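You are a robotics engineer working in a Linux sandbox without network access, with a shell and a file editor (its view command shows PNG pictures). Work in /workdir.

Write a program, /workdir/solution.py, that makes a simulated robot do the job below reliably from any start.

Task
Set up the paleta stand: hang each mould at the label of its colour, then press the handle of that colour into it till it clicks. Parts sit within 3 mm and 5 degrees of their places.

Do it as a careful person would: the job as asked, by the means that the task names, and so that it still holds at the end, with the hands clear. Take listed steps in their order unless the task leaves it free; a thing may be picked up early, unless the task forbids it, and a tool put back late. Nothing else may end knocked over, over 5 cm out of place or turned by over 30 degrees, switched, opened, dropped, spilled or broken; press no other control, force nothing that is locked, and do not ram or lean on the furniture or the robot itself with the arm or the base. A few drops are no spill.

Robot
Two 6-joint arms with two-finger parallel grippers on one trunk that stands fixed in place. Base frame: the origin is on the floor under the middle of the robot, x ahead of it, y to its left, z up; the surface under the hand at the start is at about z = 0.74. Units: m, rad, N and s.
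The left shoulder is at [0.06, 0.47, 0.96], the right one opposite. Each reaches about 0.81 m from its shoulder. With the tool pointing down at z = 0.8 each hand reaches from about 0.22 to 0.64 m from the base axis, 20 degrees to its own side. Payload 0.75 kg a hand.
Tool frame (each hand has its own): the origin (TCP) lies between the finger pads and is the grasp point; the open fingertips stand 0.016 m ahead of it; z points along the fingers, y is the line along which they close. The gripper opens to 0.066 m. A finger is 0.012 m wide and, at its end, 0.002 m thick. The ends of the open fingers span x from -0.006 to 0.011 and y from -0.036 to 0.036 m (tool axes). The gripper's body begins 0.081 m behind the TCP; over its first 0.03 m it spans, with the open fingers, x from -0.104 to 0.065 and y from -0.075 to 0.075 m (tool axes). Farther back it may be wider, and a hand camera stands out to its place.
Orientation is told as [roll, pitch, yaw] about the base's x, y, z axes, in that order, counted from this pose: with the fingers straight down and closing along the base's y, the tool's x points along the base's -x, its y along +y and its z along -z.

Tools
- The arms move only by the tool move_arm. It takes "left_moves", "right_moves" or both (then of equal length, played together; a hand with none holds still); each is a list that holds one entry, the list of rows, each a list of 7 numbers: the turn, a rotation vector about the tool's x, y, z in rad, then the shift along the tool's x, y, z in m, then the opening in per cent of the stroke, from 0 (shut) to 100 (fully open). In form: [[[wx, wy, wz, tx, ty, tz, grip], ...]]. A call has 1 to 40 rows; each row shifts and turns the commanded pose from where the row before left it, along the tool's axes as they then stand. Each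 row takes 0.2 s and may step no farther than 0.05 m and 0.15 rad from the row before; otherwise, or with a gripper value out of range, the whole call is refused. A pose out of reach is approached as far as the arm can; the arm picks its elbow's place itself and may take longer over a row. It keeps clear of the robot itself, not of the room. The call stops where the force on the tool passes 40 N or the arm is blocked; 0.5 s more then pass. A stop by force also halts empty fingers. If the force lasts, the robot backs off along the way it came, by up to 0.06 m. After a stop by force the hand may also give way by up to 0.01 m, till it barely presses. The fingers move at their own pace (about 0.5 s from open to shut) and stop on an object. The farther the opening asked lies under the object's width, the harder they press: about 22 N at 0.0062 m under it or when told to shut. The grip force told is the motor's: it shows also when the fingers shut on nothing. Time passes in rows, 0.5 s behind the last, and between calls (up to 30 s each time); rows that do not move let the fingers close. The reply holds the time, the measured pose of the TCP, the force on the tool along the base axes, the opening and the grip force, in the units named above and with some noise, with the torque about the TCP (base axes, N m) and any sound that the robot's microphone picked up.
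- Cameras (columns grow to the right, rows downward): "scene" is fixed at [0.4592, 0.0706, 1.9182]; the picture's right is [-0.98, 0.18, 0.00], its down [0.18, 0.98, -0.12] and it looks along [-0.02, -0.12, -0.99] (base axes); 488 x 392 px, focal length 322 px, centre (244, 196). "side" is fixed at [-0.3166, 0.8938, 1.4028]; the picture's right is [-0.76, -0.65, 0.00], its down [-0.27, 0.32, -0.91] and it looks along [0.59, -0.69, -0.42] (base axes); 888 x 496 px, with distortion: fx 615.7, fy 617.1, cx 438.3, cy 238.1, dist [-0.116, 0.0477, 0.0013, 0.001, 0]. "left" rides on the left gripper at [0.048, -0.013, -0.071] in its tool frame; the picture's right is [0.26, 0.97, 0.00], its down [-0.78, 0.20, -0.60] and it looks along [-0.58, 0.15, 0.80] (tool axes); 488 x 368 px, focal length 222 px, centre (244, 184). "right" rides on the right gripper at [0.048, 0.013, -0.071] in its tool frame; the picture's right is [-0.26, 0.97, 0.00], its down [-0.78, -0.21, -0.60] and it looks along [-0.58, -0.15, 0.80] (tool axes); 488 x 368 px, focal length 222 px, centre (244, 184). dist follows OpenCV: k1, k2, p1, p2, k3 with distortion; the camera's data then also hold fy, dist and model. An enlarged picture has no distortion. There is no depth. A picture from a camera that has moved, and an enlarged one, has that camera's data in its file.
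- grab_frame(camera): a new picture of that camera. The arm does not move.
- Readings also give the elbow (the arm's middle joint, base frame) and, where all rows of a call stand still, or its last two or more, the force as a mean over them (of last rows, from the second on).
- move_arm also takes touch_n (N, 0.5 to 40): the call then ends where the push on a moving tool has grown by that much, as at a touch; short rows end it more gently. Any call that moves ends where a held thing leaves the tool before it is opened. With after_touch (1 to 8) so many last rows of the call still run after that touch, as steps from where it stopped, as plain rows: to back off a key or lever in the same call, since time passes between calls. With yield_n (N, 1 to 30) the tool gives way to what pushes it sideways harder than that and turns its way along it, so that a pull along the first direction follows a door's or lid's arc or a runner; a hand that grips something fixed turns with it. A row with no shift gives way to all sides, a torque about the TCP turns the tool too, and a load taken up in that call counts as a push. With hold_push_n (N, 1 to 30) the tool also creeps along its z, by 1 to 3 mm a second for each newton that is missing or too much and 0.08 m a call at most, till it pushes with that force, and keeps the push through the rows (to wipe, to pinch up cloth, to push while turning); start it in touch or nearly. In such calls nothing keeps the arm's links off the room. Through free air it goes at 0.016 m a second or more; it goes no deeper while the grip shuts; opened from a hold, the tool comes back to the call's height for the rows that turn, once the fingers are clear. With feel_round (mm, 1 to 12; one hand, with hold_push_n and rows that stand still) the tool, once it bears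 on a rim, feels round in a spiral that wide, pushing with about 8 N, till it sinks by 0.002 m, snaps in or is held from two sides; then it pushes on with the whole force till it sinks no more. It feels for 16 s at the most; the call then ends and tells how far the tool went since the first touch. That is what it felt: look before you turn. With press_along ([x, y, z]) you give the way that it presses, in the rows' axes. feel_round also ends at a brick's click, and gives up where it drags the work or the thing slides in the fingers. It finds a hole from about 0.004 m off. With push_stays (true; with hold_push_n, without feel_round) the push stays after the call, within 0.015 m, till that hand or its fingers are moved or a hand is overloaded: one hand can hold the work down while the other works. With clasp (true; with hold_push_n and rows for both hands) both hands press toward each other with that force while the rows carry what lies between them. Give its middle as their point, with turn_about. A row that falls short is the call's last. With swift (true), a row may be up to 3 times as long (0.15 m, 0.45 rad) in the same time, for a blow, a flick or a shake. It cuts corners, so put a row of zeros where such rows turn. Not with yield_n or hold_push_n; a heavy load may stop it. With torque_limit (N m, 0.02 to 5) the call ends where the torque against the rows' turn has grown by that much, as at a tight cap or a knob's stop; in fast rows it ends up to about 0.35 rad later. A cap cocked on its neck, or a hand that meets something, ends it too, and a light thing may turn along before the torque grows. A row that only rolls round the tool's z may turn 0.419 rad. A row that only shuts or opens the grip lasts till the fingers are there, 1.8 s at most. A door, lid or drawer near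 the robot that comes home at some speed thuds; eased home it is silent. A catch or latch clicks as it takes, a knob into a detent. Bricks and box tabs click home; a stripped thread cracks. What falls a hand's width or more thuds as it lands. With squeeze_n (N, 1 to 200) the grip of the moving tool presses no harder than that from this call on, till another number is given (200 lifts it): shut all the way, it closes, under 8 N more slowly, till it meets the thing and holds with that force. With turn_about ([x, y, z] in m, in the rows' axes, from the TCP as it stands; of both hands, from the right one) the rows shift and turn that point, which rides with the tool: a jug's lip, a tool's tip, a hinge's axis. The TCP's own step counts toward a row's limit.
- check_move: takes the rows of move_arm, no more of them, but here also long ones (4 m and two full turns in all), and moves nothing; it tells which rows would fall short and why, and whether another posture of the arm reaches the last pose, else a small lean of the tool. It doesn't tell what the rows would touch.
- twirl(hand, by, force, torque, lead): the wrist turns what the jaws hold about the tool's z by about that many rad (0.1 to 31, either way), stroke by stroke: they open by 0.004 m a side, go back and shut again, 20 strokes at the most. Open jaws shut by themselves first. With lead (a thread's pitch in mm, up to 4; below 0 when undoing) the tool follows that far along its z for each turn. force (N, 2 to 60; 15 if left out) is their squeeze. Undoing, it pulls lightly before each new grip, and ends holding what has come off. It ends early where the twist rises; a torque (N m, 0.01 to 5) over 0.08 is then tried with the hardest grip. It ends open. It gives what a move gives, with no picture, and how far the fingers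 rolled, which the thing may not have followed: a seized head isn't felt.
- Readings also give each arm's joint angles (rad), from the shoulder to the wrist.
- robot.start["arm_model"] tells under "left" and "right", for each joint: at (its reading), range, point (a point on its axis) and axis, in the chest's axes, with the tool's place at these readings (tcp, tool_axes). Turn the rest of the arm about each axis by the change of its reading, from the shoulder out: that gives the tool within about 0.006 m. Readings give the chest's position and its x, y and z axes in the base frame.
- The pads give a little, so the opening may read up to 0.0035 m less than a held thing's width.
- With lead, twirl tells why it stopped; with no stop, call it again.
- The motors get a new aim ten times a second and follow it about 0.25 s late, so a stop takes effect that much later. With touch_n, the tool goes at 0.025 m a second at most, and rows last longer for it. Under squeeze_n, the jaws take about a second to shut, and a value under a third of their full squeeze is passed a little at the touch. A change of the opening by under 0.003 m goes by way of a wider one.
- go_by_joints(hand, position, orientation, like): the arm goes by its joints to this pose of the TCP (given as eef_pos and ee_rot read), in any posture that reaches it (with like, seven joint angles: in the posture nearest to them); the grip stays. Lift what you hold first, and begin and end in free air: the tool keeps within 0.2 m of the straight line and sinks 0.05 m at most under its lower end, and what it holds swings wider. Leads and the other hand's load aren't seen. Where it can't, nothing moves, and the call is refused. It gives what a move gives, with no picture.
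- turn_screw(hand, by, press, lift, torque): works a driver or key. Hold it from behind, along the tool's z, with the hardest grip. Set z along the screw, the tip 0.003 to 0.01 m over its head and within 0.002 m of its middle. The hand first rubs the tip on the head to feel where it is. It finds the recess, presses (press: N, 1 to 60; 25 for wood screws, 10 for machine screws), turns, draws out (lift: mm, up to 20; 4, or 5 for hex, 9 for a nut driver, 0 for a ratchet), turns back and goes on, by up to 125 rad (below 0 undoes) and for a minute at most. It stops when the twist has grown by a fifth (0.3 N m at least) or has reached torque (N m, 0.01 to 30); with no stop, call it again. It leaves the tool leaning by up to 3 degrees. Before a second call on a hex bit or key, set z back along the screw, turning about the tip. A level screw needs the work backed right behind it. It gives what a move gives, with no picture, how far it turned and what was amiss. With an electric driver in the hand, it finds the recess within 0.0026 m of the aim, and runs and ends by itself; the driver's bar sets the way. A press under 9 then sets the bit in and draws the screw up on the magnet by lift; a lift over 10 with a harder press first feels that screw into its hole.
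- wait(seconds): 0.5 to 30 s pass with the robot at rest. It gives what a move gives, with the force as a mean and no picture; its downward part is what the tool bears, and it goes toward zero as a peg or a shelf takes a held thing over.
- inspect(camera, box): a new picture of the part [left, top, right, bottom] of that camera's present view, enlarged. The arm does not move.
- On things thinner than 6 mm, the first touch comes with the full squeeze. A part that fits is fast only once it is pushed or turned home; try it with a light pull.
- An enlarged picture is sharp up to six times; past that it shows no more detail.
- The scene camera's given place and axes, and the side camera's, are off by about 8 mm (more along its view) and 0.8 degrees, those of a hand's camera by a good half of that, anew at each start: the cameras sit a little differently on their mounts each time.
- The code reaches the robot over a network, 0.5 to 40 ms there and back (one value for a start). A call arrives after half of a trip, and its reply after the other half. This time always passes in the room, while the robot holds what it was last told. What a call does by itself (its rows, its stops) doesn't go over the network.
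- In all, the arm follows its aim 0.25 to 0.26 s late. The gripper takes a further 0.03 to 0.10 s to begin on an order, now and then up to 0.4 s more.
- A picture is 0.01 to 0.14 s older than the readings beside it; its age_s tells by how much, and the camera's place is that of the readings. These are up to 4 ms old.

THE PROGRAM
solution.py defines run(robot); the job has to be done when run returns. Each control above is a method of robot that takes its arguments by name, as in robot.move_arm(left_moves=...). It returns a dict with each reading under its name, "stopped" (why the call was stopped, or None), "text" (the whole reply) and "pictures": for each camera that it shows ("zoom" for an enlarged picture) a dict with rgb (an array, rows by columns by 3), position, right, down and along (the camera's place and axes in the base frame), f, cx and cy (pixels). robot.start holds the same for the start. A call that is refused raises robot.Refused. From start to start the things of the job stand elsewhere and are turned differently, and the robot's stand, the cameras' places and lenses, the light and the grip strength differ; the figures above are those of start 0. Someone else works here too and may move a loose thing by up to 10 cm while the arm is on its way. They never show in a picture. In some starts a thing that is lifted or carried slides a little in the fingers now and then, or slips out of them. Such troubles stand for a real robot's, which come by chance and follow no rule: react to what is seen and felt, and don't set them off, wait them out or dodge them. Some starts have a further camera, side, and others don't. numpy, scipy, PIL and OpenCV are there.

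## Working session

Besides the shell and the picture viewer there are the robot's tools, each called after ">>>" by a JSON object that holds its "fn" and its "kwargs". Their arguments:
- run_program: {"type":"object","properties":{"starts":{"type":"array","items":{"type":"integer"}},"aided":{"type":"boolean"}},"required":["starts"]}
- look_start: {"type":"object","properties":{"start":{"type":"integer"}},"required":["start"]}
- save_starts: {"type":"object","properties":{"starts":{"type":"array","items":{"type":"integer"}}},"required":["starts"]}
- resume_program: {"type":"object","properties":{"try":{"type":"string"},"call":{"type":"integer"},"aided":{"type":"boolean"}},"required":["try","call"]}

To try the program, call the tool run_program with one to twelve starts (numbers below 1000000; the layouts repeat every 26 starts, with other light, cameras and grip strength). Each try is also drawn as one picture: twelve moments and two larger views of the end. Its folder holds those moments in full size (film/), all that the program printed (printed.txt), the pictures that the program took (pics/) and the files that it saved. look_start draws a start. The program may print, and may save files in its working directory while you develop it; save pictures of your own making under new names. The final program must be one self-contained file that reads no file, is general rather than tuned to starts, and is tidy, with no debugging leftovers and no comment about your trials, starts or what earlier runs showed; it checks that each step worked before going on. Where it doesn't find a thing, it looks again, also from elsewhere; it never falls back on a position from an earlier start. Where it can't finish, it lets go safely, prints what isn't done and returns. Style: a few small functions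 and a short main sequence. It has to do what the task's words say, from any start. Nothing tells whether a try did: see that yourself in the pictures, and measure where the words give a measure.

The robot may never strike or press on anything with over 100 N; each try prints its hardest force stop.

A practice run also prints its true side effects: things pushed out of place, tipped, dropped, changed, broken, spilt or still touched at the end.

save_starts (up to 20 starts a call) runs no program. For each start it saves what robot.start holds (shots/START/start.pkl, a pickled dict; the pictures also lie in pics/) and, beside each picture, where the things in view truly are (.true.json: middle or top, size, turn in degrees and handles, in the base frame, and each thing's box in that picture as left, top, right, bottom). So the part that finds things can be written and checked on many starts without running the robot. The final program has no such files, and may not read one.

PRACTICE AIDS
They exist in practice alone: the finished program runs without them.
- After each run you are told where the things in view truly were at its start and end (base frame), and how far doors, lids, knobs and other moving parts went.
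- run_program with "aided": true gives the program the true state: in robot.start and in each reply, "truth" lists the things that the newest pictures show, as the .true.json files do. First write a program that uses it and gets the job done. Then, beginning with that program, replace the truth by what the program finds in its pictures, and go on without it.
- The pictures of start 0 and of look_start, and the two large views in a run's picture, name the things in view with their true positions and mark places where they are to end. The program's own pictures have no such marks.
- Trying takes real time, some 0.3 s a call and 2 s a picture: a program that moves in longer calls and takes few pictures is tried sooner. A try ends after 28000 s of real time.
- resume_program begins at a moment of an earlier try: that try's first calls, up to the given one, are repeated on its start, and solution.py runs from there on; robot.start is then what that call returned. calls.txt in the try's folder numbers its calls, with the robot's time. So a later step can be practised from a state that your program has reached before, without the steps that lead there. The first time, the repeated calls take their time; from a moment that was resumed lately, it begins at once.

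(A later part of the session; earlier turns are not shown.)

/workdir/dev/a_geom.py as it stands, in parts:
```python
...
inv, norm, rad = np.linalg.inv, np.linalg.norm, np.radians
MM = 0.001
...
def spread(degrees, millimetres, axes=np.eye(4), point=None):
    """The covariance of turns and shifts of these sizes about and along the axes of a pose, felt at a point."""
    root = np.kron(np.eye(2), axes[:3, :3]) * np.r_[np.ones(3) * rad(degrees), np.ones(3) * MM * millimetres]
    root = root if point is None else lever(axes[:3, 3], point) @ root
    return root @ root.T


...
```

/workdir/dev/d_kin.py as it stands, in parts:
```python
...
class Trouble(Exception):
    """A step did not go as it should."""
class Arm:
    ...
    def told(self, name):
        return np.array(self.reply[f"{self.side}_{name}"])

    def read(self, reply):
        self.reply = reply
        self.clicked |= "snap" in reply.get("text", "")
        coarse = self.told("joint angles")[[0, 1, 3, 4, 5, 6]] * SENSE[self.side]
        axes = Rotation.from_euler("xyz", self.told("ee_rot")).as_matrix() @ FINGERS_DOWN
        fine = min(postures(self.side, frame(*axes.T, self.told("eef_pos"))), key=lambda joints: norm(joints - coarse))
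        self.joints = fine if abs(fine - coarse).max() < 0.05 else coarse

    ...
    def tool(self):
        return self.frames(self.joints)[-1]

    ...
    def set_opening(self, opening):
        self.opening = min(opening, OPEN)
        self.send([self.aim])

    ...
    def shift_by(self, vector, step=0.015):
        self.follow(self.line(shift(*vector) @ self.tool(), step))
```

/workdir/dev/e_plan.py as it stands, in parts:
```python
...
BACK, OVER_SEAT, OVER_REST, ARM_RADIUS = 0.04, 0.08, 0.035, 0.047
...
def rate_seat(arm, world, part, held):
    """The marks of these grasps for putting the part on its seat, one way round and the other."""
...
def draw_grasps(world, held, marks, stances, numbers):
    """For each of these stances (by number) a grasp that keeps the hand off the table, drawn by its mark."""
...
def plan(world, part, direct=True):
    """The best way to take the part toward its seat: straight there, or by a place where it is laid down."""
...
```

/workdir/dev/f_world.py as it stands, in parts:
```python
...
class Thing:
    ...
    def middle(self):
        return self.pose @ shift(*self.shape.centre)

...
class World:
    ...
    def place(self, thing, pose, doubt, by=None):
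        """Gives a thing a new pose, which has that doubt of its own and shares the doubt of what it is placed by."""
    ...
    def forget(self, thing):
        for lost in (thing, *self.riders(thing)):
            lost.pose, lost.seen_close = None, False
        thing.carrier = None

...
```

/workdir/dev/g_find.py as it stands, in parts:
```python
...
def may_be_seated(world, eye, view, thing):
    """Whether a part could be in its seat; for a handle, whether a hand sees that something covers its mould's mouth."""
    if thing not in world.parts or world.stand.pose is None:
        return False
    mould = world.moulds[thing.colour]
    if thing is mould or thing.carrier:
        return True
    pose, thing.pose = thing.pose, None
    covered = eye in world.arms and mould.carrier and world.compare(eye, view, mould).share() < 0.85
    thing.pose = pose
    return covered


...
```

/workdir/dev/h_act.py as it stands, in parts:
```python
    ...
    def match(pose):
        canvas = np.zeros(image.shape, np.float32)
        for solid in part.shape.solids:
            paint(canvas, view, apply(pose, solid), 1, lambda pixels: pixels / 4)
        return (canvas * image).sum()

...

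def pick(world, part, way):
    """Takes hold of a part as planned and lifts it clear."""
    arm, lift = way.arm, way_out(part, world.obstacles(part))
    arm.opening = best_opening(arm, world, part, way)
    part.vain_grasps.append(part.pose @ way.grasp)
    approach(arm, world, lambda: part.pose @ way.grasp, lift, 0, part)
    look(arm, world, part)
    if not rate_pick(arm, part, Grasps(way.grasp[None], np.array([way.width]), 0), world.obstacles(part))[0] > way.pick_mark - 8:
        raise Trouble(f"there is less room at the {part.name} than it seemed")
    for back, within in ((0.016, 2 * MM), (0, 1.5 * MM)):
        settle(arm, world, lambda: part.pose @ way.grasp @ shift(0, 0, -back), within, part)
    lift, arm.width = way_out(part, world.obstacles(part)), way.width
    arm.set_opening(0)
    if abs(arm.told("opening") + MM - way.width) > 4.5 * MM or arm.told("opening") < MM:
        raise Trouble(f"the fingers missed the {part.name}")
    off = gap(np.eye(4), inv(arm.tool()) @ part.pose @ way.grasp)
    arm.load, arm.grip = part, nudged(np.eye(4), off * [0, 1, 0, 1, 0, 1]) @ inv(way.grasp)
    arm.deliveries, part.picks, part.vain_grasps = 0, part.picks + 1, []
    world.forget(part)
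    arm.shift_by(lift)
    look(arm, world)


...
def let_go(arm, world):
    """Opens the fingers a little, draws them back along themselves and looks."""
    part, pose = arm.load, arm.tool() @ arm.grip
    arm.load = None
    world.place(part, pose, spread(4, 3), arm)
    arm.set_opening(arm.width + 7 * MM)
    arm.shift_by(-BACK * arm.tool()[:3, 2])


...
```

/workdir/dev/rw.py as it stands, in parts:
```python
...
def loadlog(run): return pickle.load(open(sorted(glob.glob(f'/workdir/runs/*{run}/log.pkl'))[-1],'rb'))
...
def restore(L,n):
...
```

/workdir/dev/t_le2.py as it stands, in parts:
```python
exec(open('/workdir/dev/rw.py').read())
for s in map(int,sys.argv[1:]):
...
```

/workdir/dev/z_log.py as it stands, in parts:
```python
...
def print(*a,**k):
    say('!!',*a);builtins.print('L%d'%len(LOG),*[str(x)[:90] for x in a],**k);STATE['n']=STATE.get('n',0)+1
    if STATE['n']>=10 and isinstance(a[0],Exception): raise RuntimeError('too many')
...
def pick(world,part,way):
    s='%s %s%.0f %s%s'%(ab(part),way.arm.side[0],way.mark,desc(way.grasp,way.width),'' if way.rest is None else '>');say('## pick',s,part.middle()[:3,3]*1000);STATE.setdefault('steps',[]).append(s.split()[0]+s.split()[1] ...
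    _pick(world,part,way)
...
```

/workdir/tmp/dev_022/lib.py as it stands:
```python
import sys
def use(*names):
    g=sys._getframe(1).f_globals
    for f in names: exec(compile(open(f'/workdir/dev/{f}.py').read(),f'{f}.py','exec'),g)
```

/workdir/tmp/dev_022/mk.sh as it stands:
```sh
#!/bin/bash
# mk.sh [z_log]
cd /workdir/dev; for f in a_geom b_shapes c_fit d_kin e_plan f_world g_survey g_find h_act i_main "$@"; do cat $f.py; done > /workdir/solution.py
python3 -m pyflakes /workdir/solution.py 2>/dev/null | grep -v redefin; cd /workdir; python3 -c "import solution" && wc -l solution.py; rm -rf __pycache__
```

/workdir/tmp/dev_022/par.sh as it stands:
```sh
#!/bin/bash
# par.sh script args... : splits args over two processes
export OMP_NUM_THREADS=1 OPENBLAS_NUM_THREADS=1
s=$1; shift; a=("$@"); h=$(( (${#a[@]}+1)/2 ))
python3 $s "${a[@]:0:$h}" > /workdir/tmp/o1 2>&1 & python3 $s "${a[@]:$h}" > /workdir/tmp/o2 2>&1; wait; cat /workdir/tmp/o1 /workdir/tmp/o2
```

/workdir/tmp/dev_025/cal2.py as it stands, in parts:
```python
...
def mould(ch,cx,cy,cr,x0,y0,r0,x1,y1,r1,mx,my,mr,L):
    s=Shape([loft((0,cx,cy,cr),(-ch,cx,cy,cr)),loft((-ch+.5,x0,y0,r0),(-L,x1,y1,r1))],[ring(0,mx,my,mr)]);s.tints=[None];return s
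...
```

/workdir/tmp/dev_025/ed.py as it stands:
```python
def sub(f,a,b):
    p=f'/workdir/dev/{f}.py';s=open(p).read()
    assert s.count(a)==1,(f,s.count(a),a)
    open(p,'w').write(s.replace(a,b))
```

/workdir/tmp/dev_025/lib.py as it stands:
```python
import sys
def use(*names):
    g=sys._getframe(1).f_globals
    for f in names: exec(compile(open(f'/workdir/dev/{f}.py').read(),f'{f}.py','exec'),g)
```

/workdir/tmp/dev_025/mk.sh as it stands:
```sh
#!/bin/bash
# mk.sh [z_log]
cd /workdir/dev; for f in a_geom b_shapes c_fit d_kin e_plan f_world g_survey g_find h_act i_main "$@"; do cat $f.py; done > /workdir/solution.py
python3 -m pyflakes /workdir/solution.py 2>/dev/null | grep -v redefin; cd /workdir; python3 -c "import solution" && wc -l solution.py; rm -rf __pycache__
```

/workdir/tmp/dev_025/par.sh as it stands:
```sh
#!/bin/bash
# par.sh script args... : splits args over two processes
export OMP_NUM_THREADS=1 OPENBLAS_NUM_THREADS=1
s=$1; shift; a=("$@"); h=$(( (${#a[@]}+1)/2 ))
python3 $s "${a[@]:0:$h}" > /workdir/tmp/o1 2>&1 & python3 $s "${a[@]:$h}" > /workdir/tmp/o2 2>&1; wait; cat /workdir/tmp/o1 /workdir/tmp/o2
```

```bash
cd /workdir/dev; python3 - <<'EOF'
from ed import sub
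sub('e_plan','''    onward = {other: rate_seat(other, world, part, usual).max(0) for other in world.arms}
''','''    direct = [(other, rate_seat(other, world, part, usual).max(0)) for other in world.arms]
    by_another_rest = [(other, onward.max() + usual.marks - 15) for other, onward in direct]
''')
sub('e_plan','''        for other, _ in itertools.product(world.arms, range(2)):
            j, then = draw_grasps(world, usual, onward[other], stances, numbers)
''','''        for other, onward in 2 * direct + by_another_rest:
            j, then = draw_grasps(world, usual, onward, stances, numbers)
''')
EOF
cat > pl3.py <<'EOF'
exec(open('/workdir/dev/rw.py').read())
def desc(G,wd): return 'w%d p%d'%(wd*1000,np.degrees(np.arccos(np.clip(-G[2,2],-1,1))))+('^' if G[2,0]>0 else 'v')
for a_ in sys.argv[1:]:
    run,n,name,seed=a_.split(',');L=loadlog(run);w,_,_=restore(L,int(n));w.chance=np.random.default_rng(int(seed));p=next(t for t in w.parts if t.name==name.replace('_',' '));o='';t0=time.time()
    for k in range(6):
        m,a,G,wd,pl,_=plan(w,p)
        if not np.isfinite(m): o+=' FAIL';break
        o+=' %s%.0f %s'%(a.side[0],m,desc(G,wd))
        if pl is None:break
        p.pose=pl;o+=' > %s'%(p.middle()[:2,3]*1000).round()
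    print(a_,'%.0fs'%(time.time()-t0),o,flush=True)
EOF
./par.sh pl3.py 033_start74,61,white_mould,{0,1,2} 033_start96,0,white_mould,0 033_start96,3,white_mould,1 026_start70,4,white_mould,1 2>&1 | tail -12
```

```text
033_start74,61,white_mould,0 11s  l-20 w56 p97^ > [275. -47.] r-9 w56 p75^ > [ 556. -626.] r-4 w56 p45^
033_start74,61,white_mould,1 12s  l-44 w56 p90v > [286. -72.] r-9 w56 p90v > [ 538. -612.] r-4 w56 p45^
033_start74,61,white_mould,2 10s  l-17 w56 p82^ > [297. -22.] r-8 w56 p82v > [ 601. -550.] r-4 w56 p45^
Traceback (most recent call last):
  File "/workdir/dev/pl3.py", line 4, in <module>
    run,n,name,seed=a_.split(',');L=loadlog(run);w,_,_=restore(L,int(n));w.chance=np.random.default_rng(int(seed));p=next(t for t in w.parts if t.name==name.replace('_',' '));o='';t0=time.time()
                                                       ~~~~~~~^^^^^^^^^^
  File "<string>", line 14, in restore
IndexError: list index out of range
```

```bash
cd /workdir/dev; cat lg.sh; W=200 ./lg.sh 033_start81 112 127 | cut -c1-260
```

```text
#!/bin/bash
# lg.sh run from to [nomv]
f=$(ls -d /workdir/runs/*$1)/log.txt
awk -v a=$2 -v b=$3 '/^L[0-9]+ /{n=substr($1,2)+0} n>=a && n<=b' $f | { if [ -n "$4" ]; then grep -v "^     mv"; else cat; fi; } | sed -E 's/ +/ /g; s/\[ /[/g; s/ \]/]/g; s/-0\. /0 /g; s/\. / /g; s/\.\]/]/g; s/ 0\.[0-9]s$//; s/head pan, tilt: [^]]*]//; s/stops so far: [0-9]*, the hardest at [0-9]* N//; s/the force on the tool passed its limit/F/' | cut -c1-${W:-190}
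L112 r t432 d [-0.2 -0.1 -0.1 0.4 -1.2 0.2] ho:76/99 wh:96/97 E[-9 3 1] tilt 105/105
 mv r 120 err [0 0 0.2 0.6 -1 1] q F [3.1 1.9 3.5] o34.8
L113 r t434 d [0 0 0 -0.7 0.7 0.9] ho:15/34 wh:99/99 E[-9 3 1] tilt 105/105
 mv r 13 err [0.1 0.1 -0.1 0.2 -0.5 -0.2] q F [2.4 1.2 3.5] o34.8
 mv r 12 err [0.1 0.1 0 0.1 0 0.4] q F [1.9 1.7 3.4] o34.8
L114 r t435 d [0 0.1 0 -0.1 0 -0.2] ho:20/30 wh:98/100 E[-9 3 1] tilt 105/105
 mv r 8 err [-0.1 -0.2 0.3 -0.2 -0.3 -0.1] q F [2.2 1.7 2.7] o34.8
 mv r 8 err [-0.2 -0.1 0 -0.6 -0.5 0.2] q F [-9 -4.2 2.6] o34.8
L115 r t437 d [0 0 0 -0.1 0.2 -0.2] ho:17/26 wh:98/101 E[-9 3 1] tilt 105/105
 mv r 36 err [-0.1 -0.3 0.2 0.4 -0.2 0.6] q F [-1.5 -0.2 -5.8] o12.8
L116 r t440 d [0 0 0 0 0 0] ho:23/38 E[-9 2 0] tilt 125/125 rel[2 0 1]
!! the white handle has slid in the fingers
## recover
 mv r 36 err [0.1 -0.1 0 0.4 0.1 1.2] q F [-1.3 -1 -5.7] o0.0
L117 SURVEY le:116/116 st:355/360 ho:123/123 bo:274/318 gm:101/103 wm:106/108 gh:112/121 ph:60/60 yh:60/60
L118 r t441 d [-0.2 0 0.2 0.3 -1 -0.3] ho:53/64 E[-23 21 59] tilt 126/105 rel[-12 19 60] 1.8s
## lay_down
 mv r 5 err [10.4 -25 -140.9 55.2 164.4 5.9] q F [1.1 0.7 0.4] o0.0 stopped in row 1 (right hand): the held thing left the tool; the commanded pose is now the measured one
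!! the right arm was stopped: stopped in row 1 (right hand): the held thing left the tool; the commanded pose is now the measured one
## recover
 mv r 518 err [0.1 -0.1 0.4 0.5 1.5 -1.8] q [-0.29, -0.62, 1.86, 0.0, 1.99, 0.0] F [-4.2 2 -6.2] o20.8
L119 SURVEY le:136/136 st:355/358 ho:231/241 bo:275/318 gm:100/103 wm:104/108 gh:112/121 ph:60/60 yh:60/60 [wh 132/132 m136]
## pick gh l-2 w24 p82^ [316.9 21.9 758.3]
 mv l 523 err [0 0.1 0.5 3.1 2.8 -0] q [-0.77, 0.29, 1.74, -0.42, 0.91, 1.2] F [-6.4 6.6 0.3] o49.2
L120 l t460 d [0.3 0.4 0 0 1.6 0.6] st:99/106 gm:20/25 pm:28/32 ym:20/21 ph:52/61 gh:110/124 E[-11 2 0] tilt 106/105
 mv l 118 err [-0.1 -0.4 0.1 3 0.6 1.4] q F [2.1 -2.2 3.7] o49.2
L121 l t461 d [0 0 -0.1 -0.8 0 -0.2] st:22/22 gh:116/117 E[-11 2 0] tilt 106/105
 mv l 12 err [0.2 -0.1 0.2 2.3 3 0.3] q F [-5.6 6.9 3.3] o49.2
 mv l 14 err [0 0 0.3 0.5 0.7 0.1] q F [-5.9 6.8 3.1] o49.2
L122 l t463 d [-0.2 -0.2 -0.2 0.2 0.1 -0.3] ho:92/114 gh:111/114 E[-11 2 0] tilt 106/105
 mv l 8 err [-0.1 -0.1 0.1 0.9 -0.5 -0.2] q F [-5.6 8.2 3.6] o49.2
 mv l 8 err [-0.2 -0.2 0 1.2 0.2 -0.1] q F [-6.6 7.8 4.7] o49.2
L123 l t465 d [0.1 0 -0.2 -0.1 0.1 -0.6] ho:73/87 gh:93/103 E[-11 2 0] tilt 106/105
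!! the left arm was stopped: stopped in row 1 (left hand): F at 40 N (the readings are from after the stop); the commanded pose is now the measured one
## recover
 mv l 49 err [-1 -0.8 -0.3 3 -3.7 9.9] q F [7.6 -7.6 -5.3] o31.2
 mv l 601 err [0 -0.1 -0.4 -0.2 -1.3 0.8] q [0.59, -0.62, 1.85, 0.0, 2.0, 0.0] F [5.1 1.4 3.6] o31.2
L124 SURVEY le:136/136 st:354/358 ho:231/241 bo:274/318 gm:100/103 wm:105/108 gh:91/121 gh:110/120 ph:60/60 yh:60/60 wh:132/132
## peek
 mv r 491 err [-0.1 -0.3 -0.2 1.8 -0.8 5] q [0.17, 0.63, 1.31, 0.49, 1.19, 1.3] F [2.9 1.1 4.1] o66.0
L125 r t480 d [0 0.1 -0.4 -0.4 0.4 -1.7] ho:94/115 wh:125/129 E[-8 3 0] tilt 106/105
 examined wh wh:125/130
## pick wh r-8 w14 p97v> [538.5 -268.5 758.3]
 mv r 62 err [-0.3 -0.3 -0.2 0.4 -0.7 1.2] q [0.44, 0.64, 1.04, -0.16, 1.46, -1.83] F [-13.5 -6.8 -3] o39.2
L126 r t488 d [-0.2 -0.1 0 1.3 -0.9 1.1] st:99/123 ho:118/139 wm:82/84 yh:31/35 wh:120/125 E[-8 2 -0] tilt 105/105
 mv r 117 err [-0.5 -0.5 0 2.5 -0.8 5.5] q F [3.2 1 2.7] o39.2
L127 r t489 d [0 0 0 -0.4 0.9 0.2] st:21/39 ho:49/72 wh:105/110 E[-8 2 -0] tilt 105/105
 mv r 7 err [-0.2 -0.1 -0.1 1.2 -0.6 3.6] q F [0.4 0.3 3.1] o39.2
 mv r 11 err [-0.2 -0.3 -0.1 1.3 -0.2 2] q F [3.1 1.3 2.9] o39.2
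 mv r 11 err [0 -0.3 -0.1 0.5 -0.4 0.9] q F [1.3 2 3.5] o39.2
```

```bash
cd /workdir/dev; for a in "033_start79 110 116" "033_start80 54 57" "033_start74 178 181"; do echo == $a; W=260 ./lg.sh $a | cut -c1-260; done
```

```text
== 033_start79 110 116
L110 r t419 d [0 0 0 0.2 -0.5 0.4] ho:76/78 st:86/100 load:45/52 d[1.3 -4.4 -1 -2 -0.3 -2.4] E[-1 -2 16] tilt 4/6 rel[-1 -1 16]
 mv r 2 err [-0.3 -0.1 0.2 1.1 -2.1 -0.1] q F [12 6.3 0.5] o7.2
 mv r 4 err [0.1 -0.1 -0.2 -0.7 1.2 -1.2] q F [12.7 6.6 -1.1] o7.2
 mv r 2 err [-0.3 -0.1 0.2 -0.8 -0.7 -1.8] q F [3.4 2.7 -3.4] o7.2
L111 r t421 d [0 -0.1 0 -0.3 -0.2 -0.5] ho:70/76 st:125/126 load:41/53 d[-0.2 -0.8 0.1 -0.8 0.1 0.6] E[-1 -3 15] tilt 1/9 rel[-1 -2 14] 2.2s
 mv r 3 err [0.7 -0.5 -0.1 -0.5 0.6 7.9] q F [2.3 0.8 10.6] o7.2
 mv r 1 err [0.6 -0.5 -0.3 0.1 0.5 7.6] q F [-9.6 -5.4 9.7] o7.2
 mv r 0 err [0.4 -0.5 -0.3 0.3 0.6 7.3] q F [-8 -3.3 10.2] o7.2
!! something holds the right hand back
## recover
 mv r 58 err [-0.6 -0.1 -0.2 -1.3 -3.4 -4] q F [1.7 0.6 -4.9] o7.2
L112 SURVEY le:116/116 st:296/305 ho:33/37 bo:341/341 wm:62/69 gh:38/65 ph:64/65 yh:65/65
L113 r t427 d [0.1 0.1 0.1 0.3 0 0.5] st:119/126 ho:82/85 yh:37/38 load:38/54 d[0.6 7.9 0.6 5.6 -0.2 0.6] E[-2 4 16] tilt 8/9 rel[-2 6 15] 1.7s
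## lay_down
 mv r 365 err [0.4 0.2 0.2 -2.8 1.5 -1.6] q [-0.54, 0.27, 2.29, 1.56, 0.93, -2.34] F [7.1 -4.4 -5.6] o7.2
L114 r t435 d [0 0 0 0 0 0] ho:50/65 wm:34/36 load:44/50 d[-3.1 -3.1 0.8 -9.3 0.7 9.3] E[-2 -3 4] tilt 71/68 rel[-1 -2 3]
 mv r 167 err [-41.6 -13.6 -13.1 111.6 -18.8 187.8] q [-0.15, 0.03, 2.05, 0.46, 0.01, -1.29] F [1.6 0 -1.5] o7.2
!! the right arm fell short
## recover
L115 SURVEY le:116/116 st:313/318 ho:197/228 bo:341/341 wm:100/108 gh:38/65 ph:63/65 yh:65/65
L116 r t440 d [0 0 0 0 0 0] load:47/50 d[-0.1 0.6 0.1 0.1 -0.1 0.4] E[-1 -1 4] tilt 69/67 rel[0 1 3]
## press
 mv r 393 err [-0.1 -0.1 0 -0.9 0.1 2.2] q [0.54, 0.63, 0.91, 0.21, 1.47, 1.92] F [-13.2 -6.5 -3] o7.2
== 033_start80 54 57
L54 r t231 d [0 0 0 -0.1 0.2 0.2] st:28/31 bo:27/27 wm:159/160 E[-9 0 1] tilt 84/84
 mv r 37 err [0.1 -0.1 0.4 -0.2 1.6 1.7] q F [4.8 6.8 -6.7] o55.0
L55 r t234 d [0 0 0 0 0 0] st:25/28 gm:23/32 pm:20/23 load:156/159 d[0 -0.3 -0.4 -1.3 0 0.3] E[-9 0 1] tilt 84/84 rel[-2 -2 1]
## hang
 mv r 178 err [69.5 20.8 -22.5 -28.5 135.2 -26.4] q [0.98, 0.44, 1.69, -1.47, -0.01, 0.12] F [0.8 0.5 -1.9] o55.0
!! the right arm fell short
## recover
L56 SURVEY le:122/122 st:244/268 ho:223/232 bo:326/334 gm:111/124 pm:88/100 ym:94/128 gh:84/92 ph:64/64 yh:113/115 wh:123/126
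L57 r t238 d [-0.1 -0.2 -0.3 2.5 -0.9 0.6] st:74/76 gm:57/58 pm:45/45 load:159/159 d[0 0 -0.1 -0.1 0 0] E[-7 2 -0] tilt 72/72 rel[1 0 -0]
## hang
 mv r 140 err [0.4 0.1 -0.2 0.5 -0.5 1.3] q [0.98, 0.34, 1.55, -0.68, 0.92, -1.85] F [-0.7 0.9 -5.9] o55.0
== 033_start74 178 181
L178 r t591 d [0 0 0 0 0 0] ho:26/28 load:61/65 d[-0.2 0 0 0 0 0.1] E[-12 -16 -1] tilt 105/105 rel[-9 0 -1]
 mv r 10 err [-0.1 -0.2 -0.1 0.2 0.4 -0.9] q F [-3 2.5 3.9] o23.0
## let_go
 mv r 39 err [0.1 -0.2 0.1 -1.4 0 -1.3] q F [0 1.1 -5.9] o31.0
L179 r t594 d [0 0 0 0 0 0] ho:30/39 wh:74/76 E[-13 -15 -0] tilt 105/105
## pick wh r-6 w24 p52^ [435.6 -608.3 757.9]
 mv r 200 err [11 -4.2 -61.9 94.9 12 116.6] q [-0.44, -0.24, 2.39, -1.27, 0.01, 1.45] F [1.9 -2.1 1] o49.0
!! the right arm fell short
## recover
 mv r 307 err [-0.5 -0.5 -0.2 -0.2 0.7 0] q [-0.29, -0.63, 1.85, -0.0, 1.99, 0.01] F [0.2 -0.7 -5] o49.0
L180 SURVEY le:141/141 st:268/285 ho:176/219 ho:185/219 bo:300/322 wm:117/120 gh:60/70 ph:54/71 yh:62/71 wh:114/117
## pick wh r-8 w24 p52^ [436.4 -610 759.3]
 mv r 353 err [-0.1 0.3 0.1 -0.5 0.3 -1.4] q [-1.02, 0.27, 2.32, -1.9, -1.01, 0.61] F [-2.7 6.5 2.1] o49.0
L181 r t618 d [-0.4 0.1 -0.1 2.1 -2.6 -1.5] ho:39/42 wh:104/107 E[-12 -18 0] tilt 105/105
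 mv r 82 err [0 0.1 0.2 1.3 2.2 -1.1] q F [2.3 -1.9 2.3] o49.0
```

```bash
cd /workdir/runs; grep -n -i "stop\|far as" 033_start81/calls.txt | cut -c1-300 | head; echo; head -c 600 033_start80/calls.txt; echo; grep -n -B3 -A1 "go_by_joints" 033_start80/calls.txt | cut -c1-260 | tail -12; ls 033_start80; python3 - <<'EOF'
import re,glob
n=f=0
for p in glob.glob('/workdir/runs/03[23]_start*/log.txt'):
    last={}
    for l in open(p):
        m=re.match(r'\s+mv (\w).*q \[([^\]]*)\]',l)
        if m:
            q=eval(m[2]);
            if m[1] in last and last[m[1]]*q[4]<0 and abs(q[4])>.1: n+=1
            if abs(q[4])>.1: last[m[1]]=q[4]
        f+='fell short' in l
print(n,f)
EOF
```

```text
1 1.0 s go_by_joints
2 4.4 s move_arm
3 5.3 s go_by_joints
4 8.4 s move_arm
5 8.5 s grab_frame
6 8.5 s inspect
7 8.6 s inspect
8 8.7 s inspect
9 8.8 s inspect
10 8.9 s inspect
11 8.9 s inspect
12 41.9 s move_arm
13 41.9 s grab_frame
14 45.1 s move_arm
15 47.8 s move_arm
16 47.8 s grab_frame
17 54.2 s move_arm
18 59.0 s move_arm
19 59.0 s grab_frame
20 60.5 s move_arm
21 60.5 s grab_frame
22 61.6 s move_arm
23 62.3 s move_arm
24 62.4 s grab_frame
25 63.2 s move_arm
26 64.0 s move_arm
27 64.0 s grab_frame
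28 65.8 s move_arm
29 67.0 s move_arm
30 67.0 s grab_frame
31 73.8 s move_arm
32 73.9 s gra
1:1 1.0 s go_by_joints
2-2 4.4 s move_arm
3:3 5.3 s go_by_joints
4-4 8.4 s move_arm
--
169-169 234.2 s move_arm
170-170 234.3 s grab_frame
171-171 236.9 s move_arm
172:172 237.7 s go_by_joints
173-173 237.8 s grab_frame
calls.txt
film
film.png
log.pkl
log.txt
pics
printed.txt
solution.py
130 3
```

```bash
cd /workdir/dev; W=170 ./lg.sh 033_start98 5 10 | cut -c1-200; echo ...;  W=170 ./lg.sh 033_start98 110 131 1 | cut -c1-200; python3 show.py 033_start98 8 9 114 115
```

```text
L5 r t56 d [-0.1 0.5 -0.1 -0.6 -0.1 -0.3] ho:70/90 gh:67/67 ph:85/94 yh:48/48 E[6 11 -1] tilt 5/6
 examined gh gh:70/70
## pick wh r-15 w14 p90^> [576.1 -198.3 759.4]
 mv r 237 err [-0.1 0 0.2 -0.9 -1.7 1.7] q [0.41, 0.69, 0.97, 0.04, 1.39, 2.21] F [-14.1 -6.1 -2.5] o30.9
L6 r t62 d [0.3 -0.3 0.3 0.8 1 1.9] st:62/97 ho:106/120 gh:54/56 wh:107/115 E[3 13 -2] tilt 82/82
 mv r 123 err [-0.2 -0.1 -0.1 -0.4 -0.5 -0.1] q F [2.8 0.4 3.1] o30.9
L7 r t63 d [0.3 0 -0.2 1 2.3 0.6] st:37/42 wh:97/100 E[3 13 -1] tilt 82/82
 mv r 13 err [0.1 -0.1 -0.2 0.1 -1.1 -1.1] q F [-14.3 -5.8 1] o30.9
 mv r 10 err [-0.1 0 0.1 0.7 -0.2 1] q F [-13.6 -5.5 1.4] o30.9
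L8 r t65 d [0 0.1 0 -0.5 0.3 -1.1] st:25/25 wh:92/94 E[3 13 -0] tilt 81/82
 mv r 8 err [0 0.2 0.1 0.4 0.2 -0.1] q F [-15 -6.5 1.3] o30.9
 mv r 6 err [-0.1 -0.3 0 0.9 -0.2 1.7] q F [-6.4 -2.8 2.3] o30.9
 mv r 2 err [0.2 -0.1 0 0.4 0.9 0.7] q F [-6.7 -3 1.7] o30.9
L9 r t68 d [0 0 0 -0.3 0.4 -0.6] st:21/21 wh:93/94 E[2 13 0] tilt 81/82
!! the fingers missed the white handle
## recover
 mv r 41 err [-0.2 0.2 0.4 -3.3 0.1 0.6] q F [-0.1 0.6 -4.9] o20.9
 mv r 566 err [0 -0.4 -0.3 0.8 1.5 -0.4] q [-0.29, -0.62, 1.85, 0.0, 1.99, 0.01] F [3.9 -1.5 4] o20.9
L10 SURVEY le:134/134 st:497/498 ho:173/210 ho:164/209 bo:312/340 gm:93/108 pm:96/106 ym:97/107 wm:107/108 gh:76/77 ph:57/68 ph:66/69 yh:102/109 wh:39/71 wh:56/80
## pick gm l-3 w56 p37^ [505.9 262.8 765.3]
 mv l 438 err [0.2 -0.3 0.2 -0.7 -1.8 2.9] q [-0.97, 0.14, 2.3, 1.49, 0.75, -2.21] F [0.1 -2.6 3.4] o66.0
...
L110 r t436 d [-0.3 0.3 0 0.4 -0.1 -2.2] st:53/53 gh:56/62 ph:35/35 wh:30/49 yh:54/63 E[-1 12 -0] tilt 0/0
## peek
L111 r t439 d [-0.3 -0.2 0.3 1 -0.9 -3.6] st:233/250 ho:45/50 ph:58/67 yh:59/60 wh:58/64 E[-34 73 64] tilt 2/92
 examined wh wh:58/64
## pick wh r2 w9 p22^ [540.8 -134 831.5]
L112 r t448 d [0.2 0.5 0.5 -2.1 -0.8 -0.5] st:157/197 ho:101/130 yh:59/60 wh:24/65 wh:42/66 [wh 44/65 m24] E[-39 81 64] tilt 6/92 4.1s
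L113 r t453 d [-0.1 -0.2 -0.2 -0.6 1.9 4.5] st:117/136 ho:65/75 wm:25/38 yh:34/34 wh:49/72 wh:39/57 [wh 41/64 m19] E[-39 82 65] tilt 5/92 2.0s
L114 r t458 d [0.1 -0.1 -0.1 -0.1 0.1 -1.2] st:107/122 ho:72/74 wm:33/41 yh:32/32 wh:35/58 wh:40/65 [wh 39/55 m23] E[-39 83 64] tilt 5/92 2.6s
L115 r t462 d [0 0 0 0.2 0.2 0.2] st:102/110 ho:53/69 wm:31/37 yh:30/30 wh:45/73 wh:40/59 [wh 41/54 m27] E[-39 83 65] tilt 5/92 2.4s
!! the fingers missed the white handle
## recover
L116 SURVEY le:134/134 st:355/362 ho:175/229 ho:177/229 bo:308/340 wm:31/31 gh:58/59 ph:59/60 yh:60/60 wh:38/62 wh:53/66
## pick wh r2 w24 p14^ [542.5 -121.2 833]
L117 r t478 d [0 0.1 -0.1 0.2 -0.8 -1] st:307/335 ho:102/116 wm:20/32 gh:63/63 ph:65/65 yh:59/64 wh:43/66 wh:43/66 [wh 46/65 m27] E[-33 86 66] tilt 9/92 4.0s
L118 r t484 d [-0.1 -0.2 0.3 -0.1 1.1 0.7] st:236/247 ho:53/62 wm:21/44 gh:43/46 ph:58/63 yh:54/55 wh:30/65 wh:37/61 [wh 83/87 m77] E[3 11 2] tilt 93/92 3.8s
!! the white handle is not where it was
## recover
L119 SURVEY le:134/134 st:356/362 ho:174/224 ho:175/224 bo:307/340 wm:103/104 gh:58/59 ph:59/60 yh:60/60 wh:48/52
## peek
L120 r t498 d [-0.3 -0.2 0.2 -0.2 -2.3 2] st:61/67 ho:135/156 wm:26/28 wh:87/96 E[3 12 0] tilt 92/92
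 examined wh wh:87/95
## pick wh r-9 w4 p97v> [577.8 -195.3 768.5]
L121 r t504 d [0.1 0.1 -0.4 0.1 0.7 -0.9] st:81/88 ho:27/28 wh:87/96 E[3 12 0] tilt 92/92
L122 r t505 d [0 -0.1 -0.1 0.6 -0.2 0.1] st:30/46 ho:27/32 wh:64/69 E[3 12 0] tilt 92/92
L123 r t510 d [0 0 0 -0.4 -0.5 -1.1] st:21/28 ho:18/31 wh:59/66 E[3 12 0] tilt 92/92
L124 r t511 d [0 0 0 0.1 0.1 -0.2] st:11/21 ho:21/30 wh:60/66 E[3 12 1] tilt 92/92
L125 r t514 d [0 0 0 0 0 0] st:41/66 ho:29/29 load:27/27 d[-0.1 0 -0.1 0.7 0 -0.1] E[2 12 -1] tilt 92/90 rel[1 0 -2]
## lay_down
L126 r t520 d [-0.1 0.3 0.2 -2.3 -0.4 -1.9] st:47/52 pm:16/21 ym:22/42 load:26/27 d[0 -0.1 0.1 0.2 0 -0.1] E[-2 10 -2] tilt 68/67 rel[-2 -2 -2]
L127 r t521 d [0.2 0.2 -0.1 -1.7 0.2 -1.1] st:47/52 ym:22/41 load:27/27 d[-0.1 0 0.1 0 0 -0.1] E[-3 10 -3] tilt 68/67 rel[-4 -2 -4]
L128 r t524 d [0 0 0 0 0 0] st:34/36 ym:16/31 load:27/27 d[-0.1 0 0.1 0 -0.1 -0.1] E[-4 10 -4] tilt 68/67 rel[-4 -3 -4]
## let_go
L129 r t527 d [0 -0.1 0.2 -0.5 0.1 -0.2] st:43/43 ho:18/23 pm:18/31 wh:27/57 wh:27/54 [wh 37/48 m28] E[25 -27 -0] tilt 111/112 4.7s
!! the white handle is not where it was
## recover
L130 SURVEY le:134/134 st:354/362 ho:184/230 ho:180/230 bo:305/340 wm:103/104 gh:58/59 ph:59/60 yh:59/59 wh:34/109 wh:32/107 [wh 90/96 m88]
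## peek
L131 r t546 d [0 -0.4 0.4 2 -2.8 1.5] st:71/89 ho:76/118 wh:112/113 E[1 10 -0] tilt 112/112
 examined wh wh:112/113
## pick wh r-2 w9 p105v> [383.7 -105.3 770.5]
```

View /workdir/tmp/a.png

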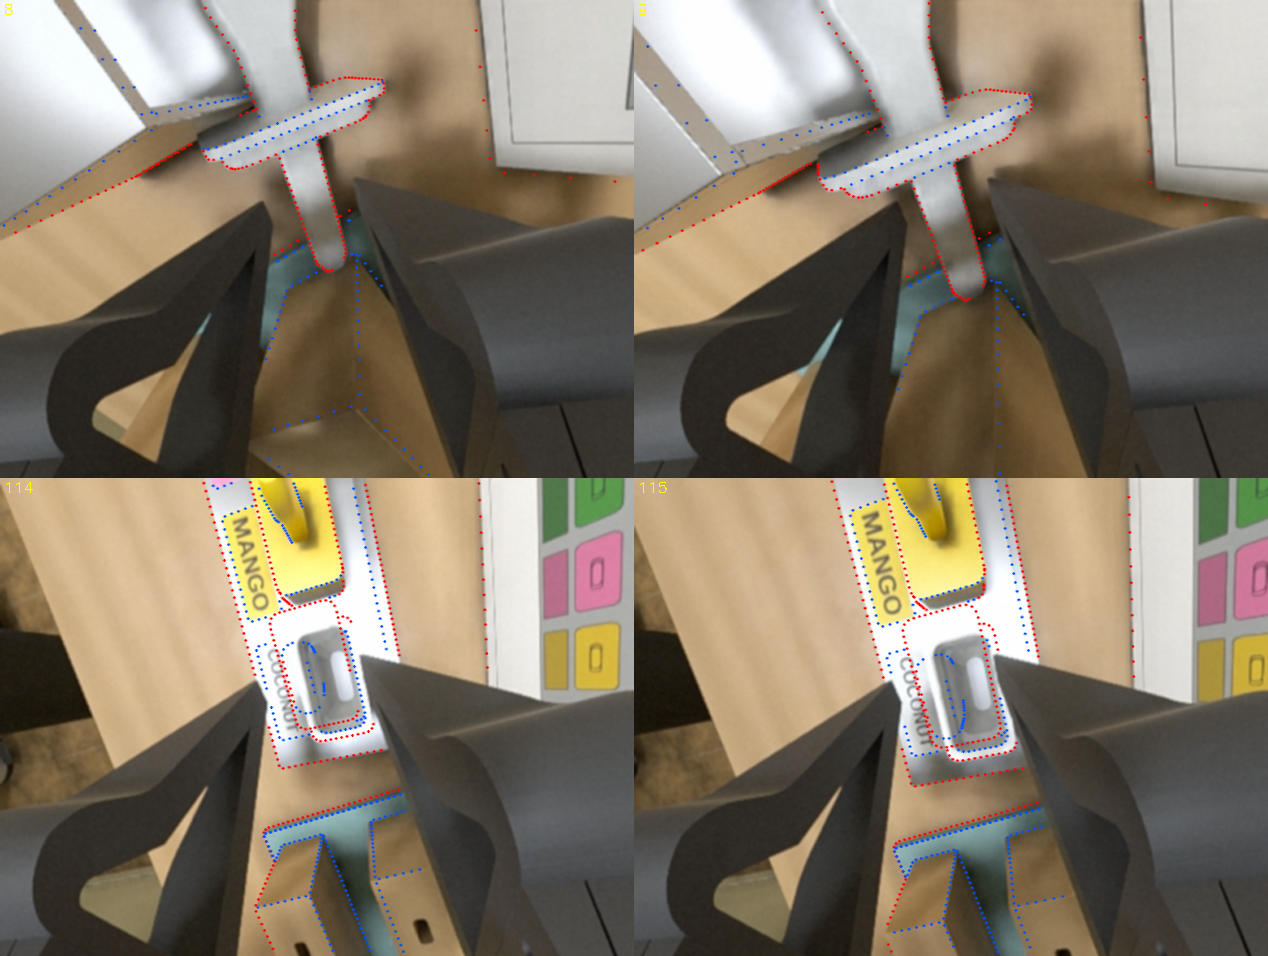

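```bash
cd /workdir/dev; grep -n "wh" ../runs/033_start98/log.txt | grep -v "^[0-9]*:     mv" | sed -E 's/^[0-9]+://; s/d \[[^]]*\]//; s/ +/ /g' | awk '{o=$1" "$2; for(i=3;i<=NF;i++) if($i ~ /wh|SURVEY/ || $(i-1) ~ /\[wh/ || $(i-2) ~ /\[wh/) o=o" "$i; printf "%s; ", o}' | cut -c1-2600; python3 - <<'EOF'
exec(open('/workdir/dev/rw.py').read())
L=loadlog('033_start98');last=None
for i,r in enumerate(L[:120]):
    P=r['poses']['white handle'];c=None if P is None else (P[:3,3]*1000).round()
    if (c is None)!=(last is None) or (c is not None and norm(c-last)>8): print(i,c,None if P is None else np.degrees(np.arccos(P[2,2])).round(),end=' | ')
    last=c
EOF
```

```text
L0 SURVEY [wh 69/70 m61]; L3 r wh:76/77; ## pick wh; L6 r wh:107/115; L7 r wh:97/100; L8 r wh:92/94; L9 r wh:93/94; !! the white; L10 SURVEY wh:39/71 wh:56/80; L16 l wh:17/28; L17 l wh:15/29; L26 l wh:11/30; L27 l wh:14/29; L28 l wh:8/23; L46 r wh:31/54; L47 r wh:31/57; L48 r wh:15/27; L49 r wh:19/27; L67 r wh:29/57; L68 r wh:37/58; !! the where; L78 SURVEY wh:38/64 wh:52/60; L85 l wh:21/37; L86 l wh:17/40; L87 l wh:13/44; L88 l wh:17/45; L89 l wh:16/43; L90 l wh:12/40; L91 r wh:51/120; examined wh wh:51/120 wh:59/119 [wh 27/35 m18]; L101 r wh:21/21; L102 r wh:44/64; L103 r wh:6/50; L104 r wh:16/42; L105 r wh:15/28; L106 r wh:14/53; L110 r wh:30/49; L111 r wh:58/64; examined wh wh:58/64; ## pick wh; L112 r wh:24/65 wh:42/66 [wh 44/65 m24]; L113 r wh:49/72 wh:39/57 [wh 41/64 m19]; L114 r wh:35/58 wh:40/65 [wh 39/55 m23]; L115 r wh:45/73 wh:40/59 [wh 41/54 m27]; !! the white; L116 SURVEY wh:38/62 wh:53/66; ## pick wh; L117 r wh:43/66 wh:43/66 [wh 46/65 m27]; L118 r wh:30/65 wh:37/61 [wh 83/87 m77]; !! the white where; L119 SURVEY wh:48/52; L120 r wh:87/96; examined wh wh:87/95; ## pick wh; L121 r wh:87/96; L122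 r wh:64/69; L123 r wh:59/66; L124 r wh:60/66; L129 r wh:27/57 wh:27/54 [wh 37/48 m28]; !! the white where; L130 SURVEY wh:34/109 wh:32/107 [wh 90/96 m88]; L131 r wh:112/113; examined wh wh:112/113; ## pick wh; L132 r wh:84/85; L133 r wh:74/75; L134 r wh:66/67; L135 r wh:61/64; L140 r wh:73/76; ## pick wh; L141 r wh:84/87; L142 r wh:63/67; L143 r wh:64/69; L144 r wh:68/70; L149 r wh:41/42; L150 SURVEY wh:60/60; 
0 [ 580. -188.  756.] 83.0 | 10 [ 578. -200.  765.] 79.0 | 92 [ 540. -134.  841.] 3.0 | 112 [ 537. -127.  842.] 6.0 | 118 [ 580. -186.  769.] 93.0 | 
```

```bash
cd /workdir/dev; python3 - <<'EOF'
from ed import sub
sub('h_act','''def pick(world, part, way):''','''def draw_back(arm):
    """Opens the fingers a little and draws them back along themselves."""
    arm.set_opening(max(arm.width, arm.told("opening")) + 7 * MM)
    arm.shift_by(-BACK * arm.tool()[:3, 2])


def pick(world, part, way):''')
sub('h_act','''        raise Trouble(f"the fingers missed the {part.name}")''','''        draw_back(arm)
        world.forget(part)
        raise Trouble(f"the fingers missed the {part.name}")''')
sub('h_act','''    """Opens the fingers a little, draws them back along themselves and looks."""
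    part, pose = arm.load, arm.tool() @ arm.grip
    arm.load = None
    world.place(part, pose, spread(4, 3), arm)
    arm.set_opening(arm.width + 7 * MM)
    arm.shift_by(-BACK * arm.tool()[:3, 2])
''','''    part, arm.load = arm.load, None
    world.place(part, arm.tool() @ arm.grip, spread(4, 3), arm)
    draw_back(arm)
''')
sub('g_find','''    covered = eye in world.arms and mould.carrier and''','''    covered = eye in world.arms and thing.picks and mould.carrier and''')
EOF
sed -i 's/for n in (.hang.,.press.,.lay_down.,.let_go.,.recover.,.peek.): wrap(n)/for n in ("hang","press","lay_down","let_go","recover","peek"): wrap(n)/' z_log.py
./mk.sh z_log
```

```text
1829 solution.py
```

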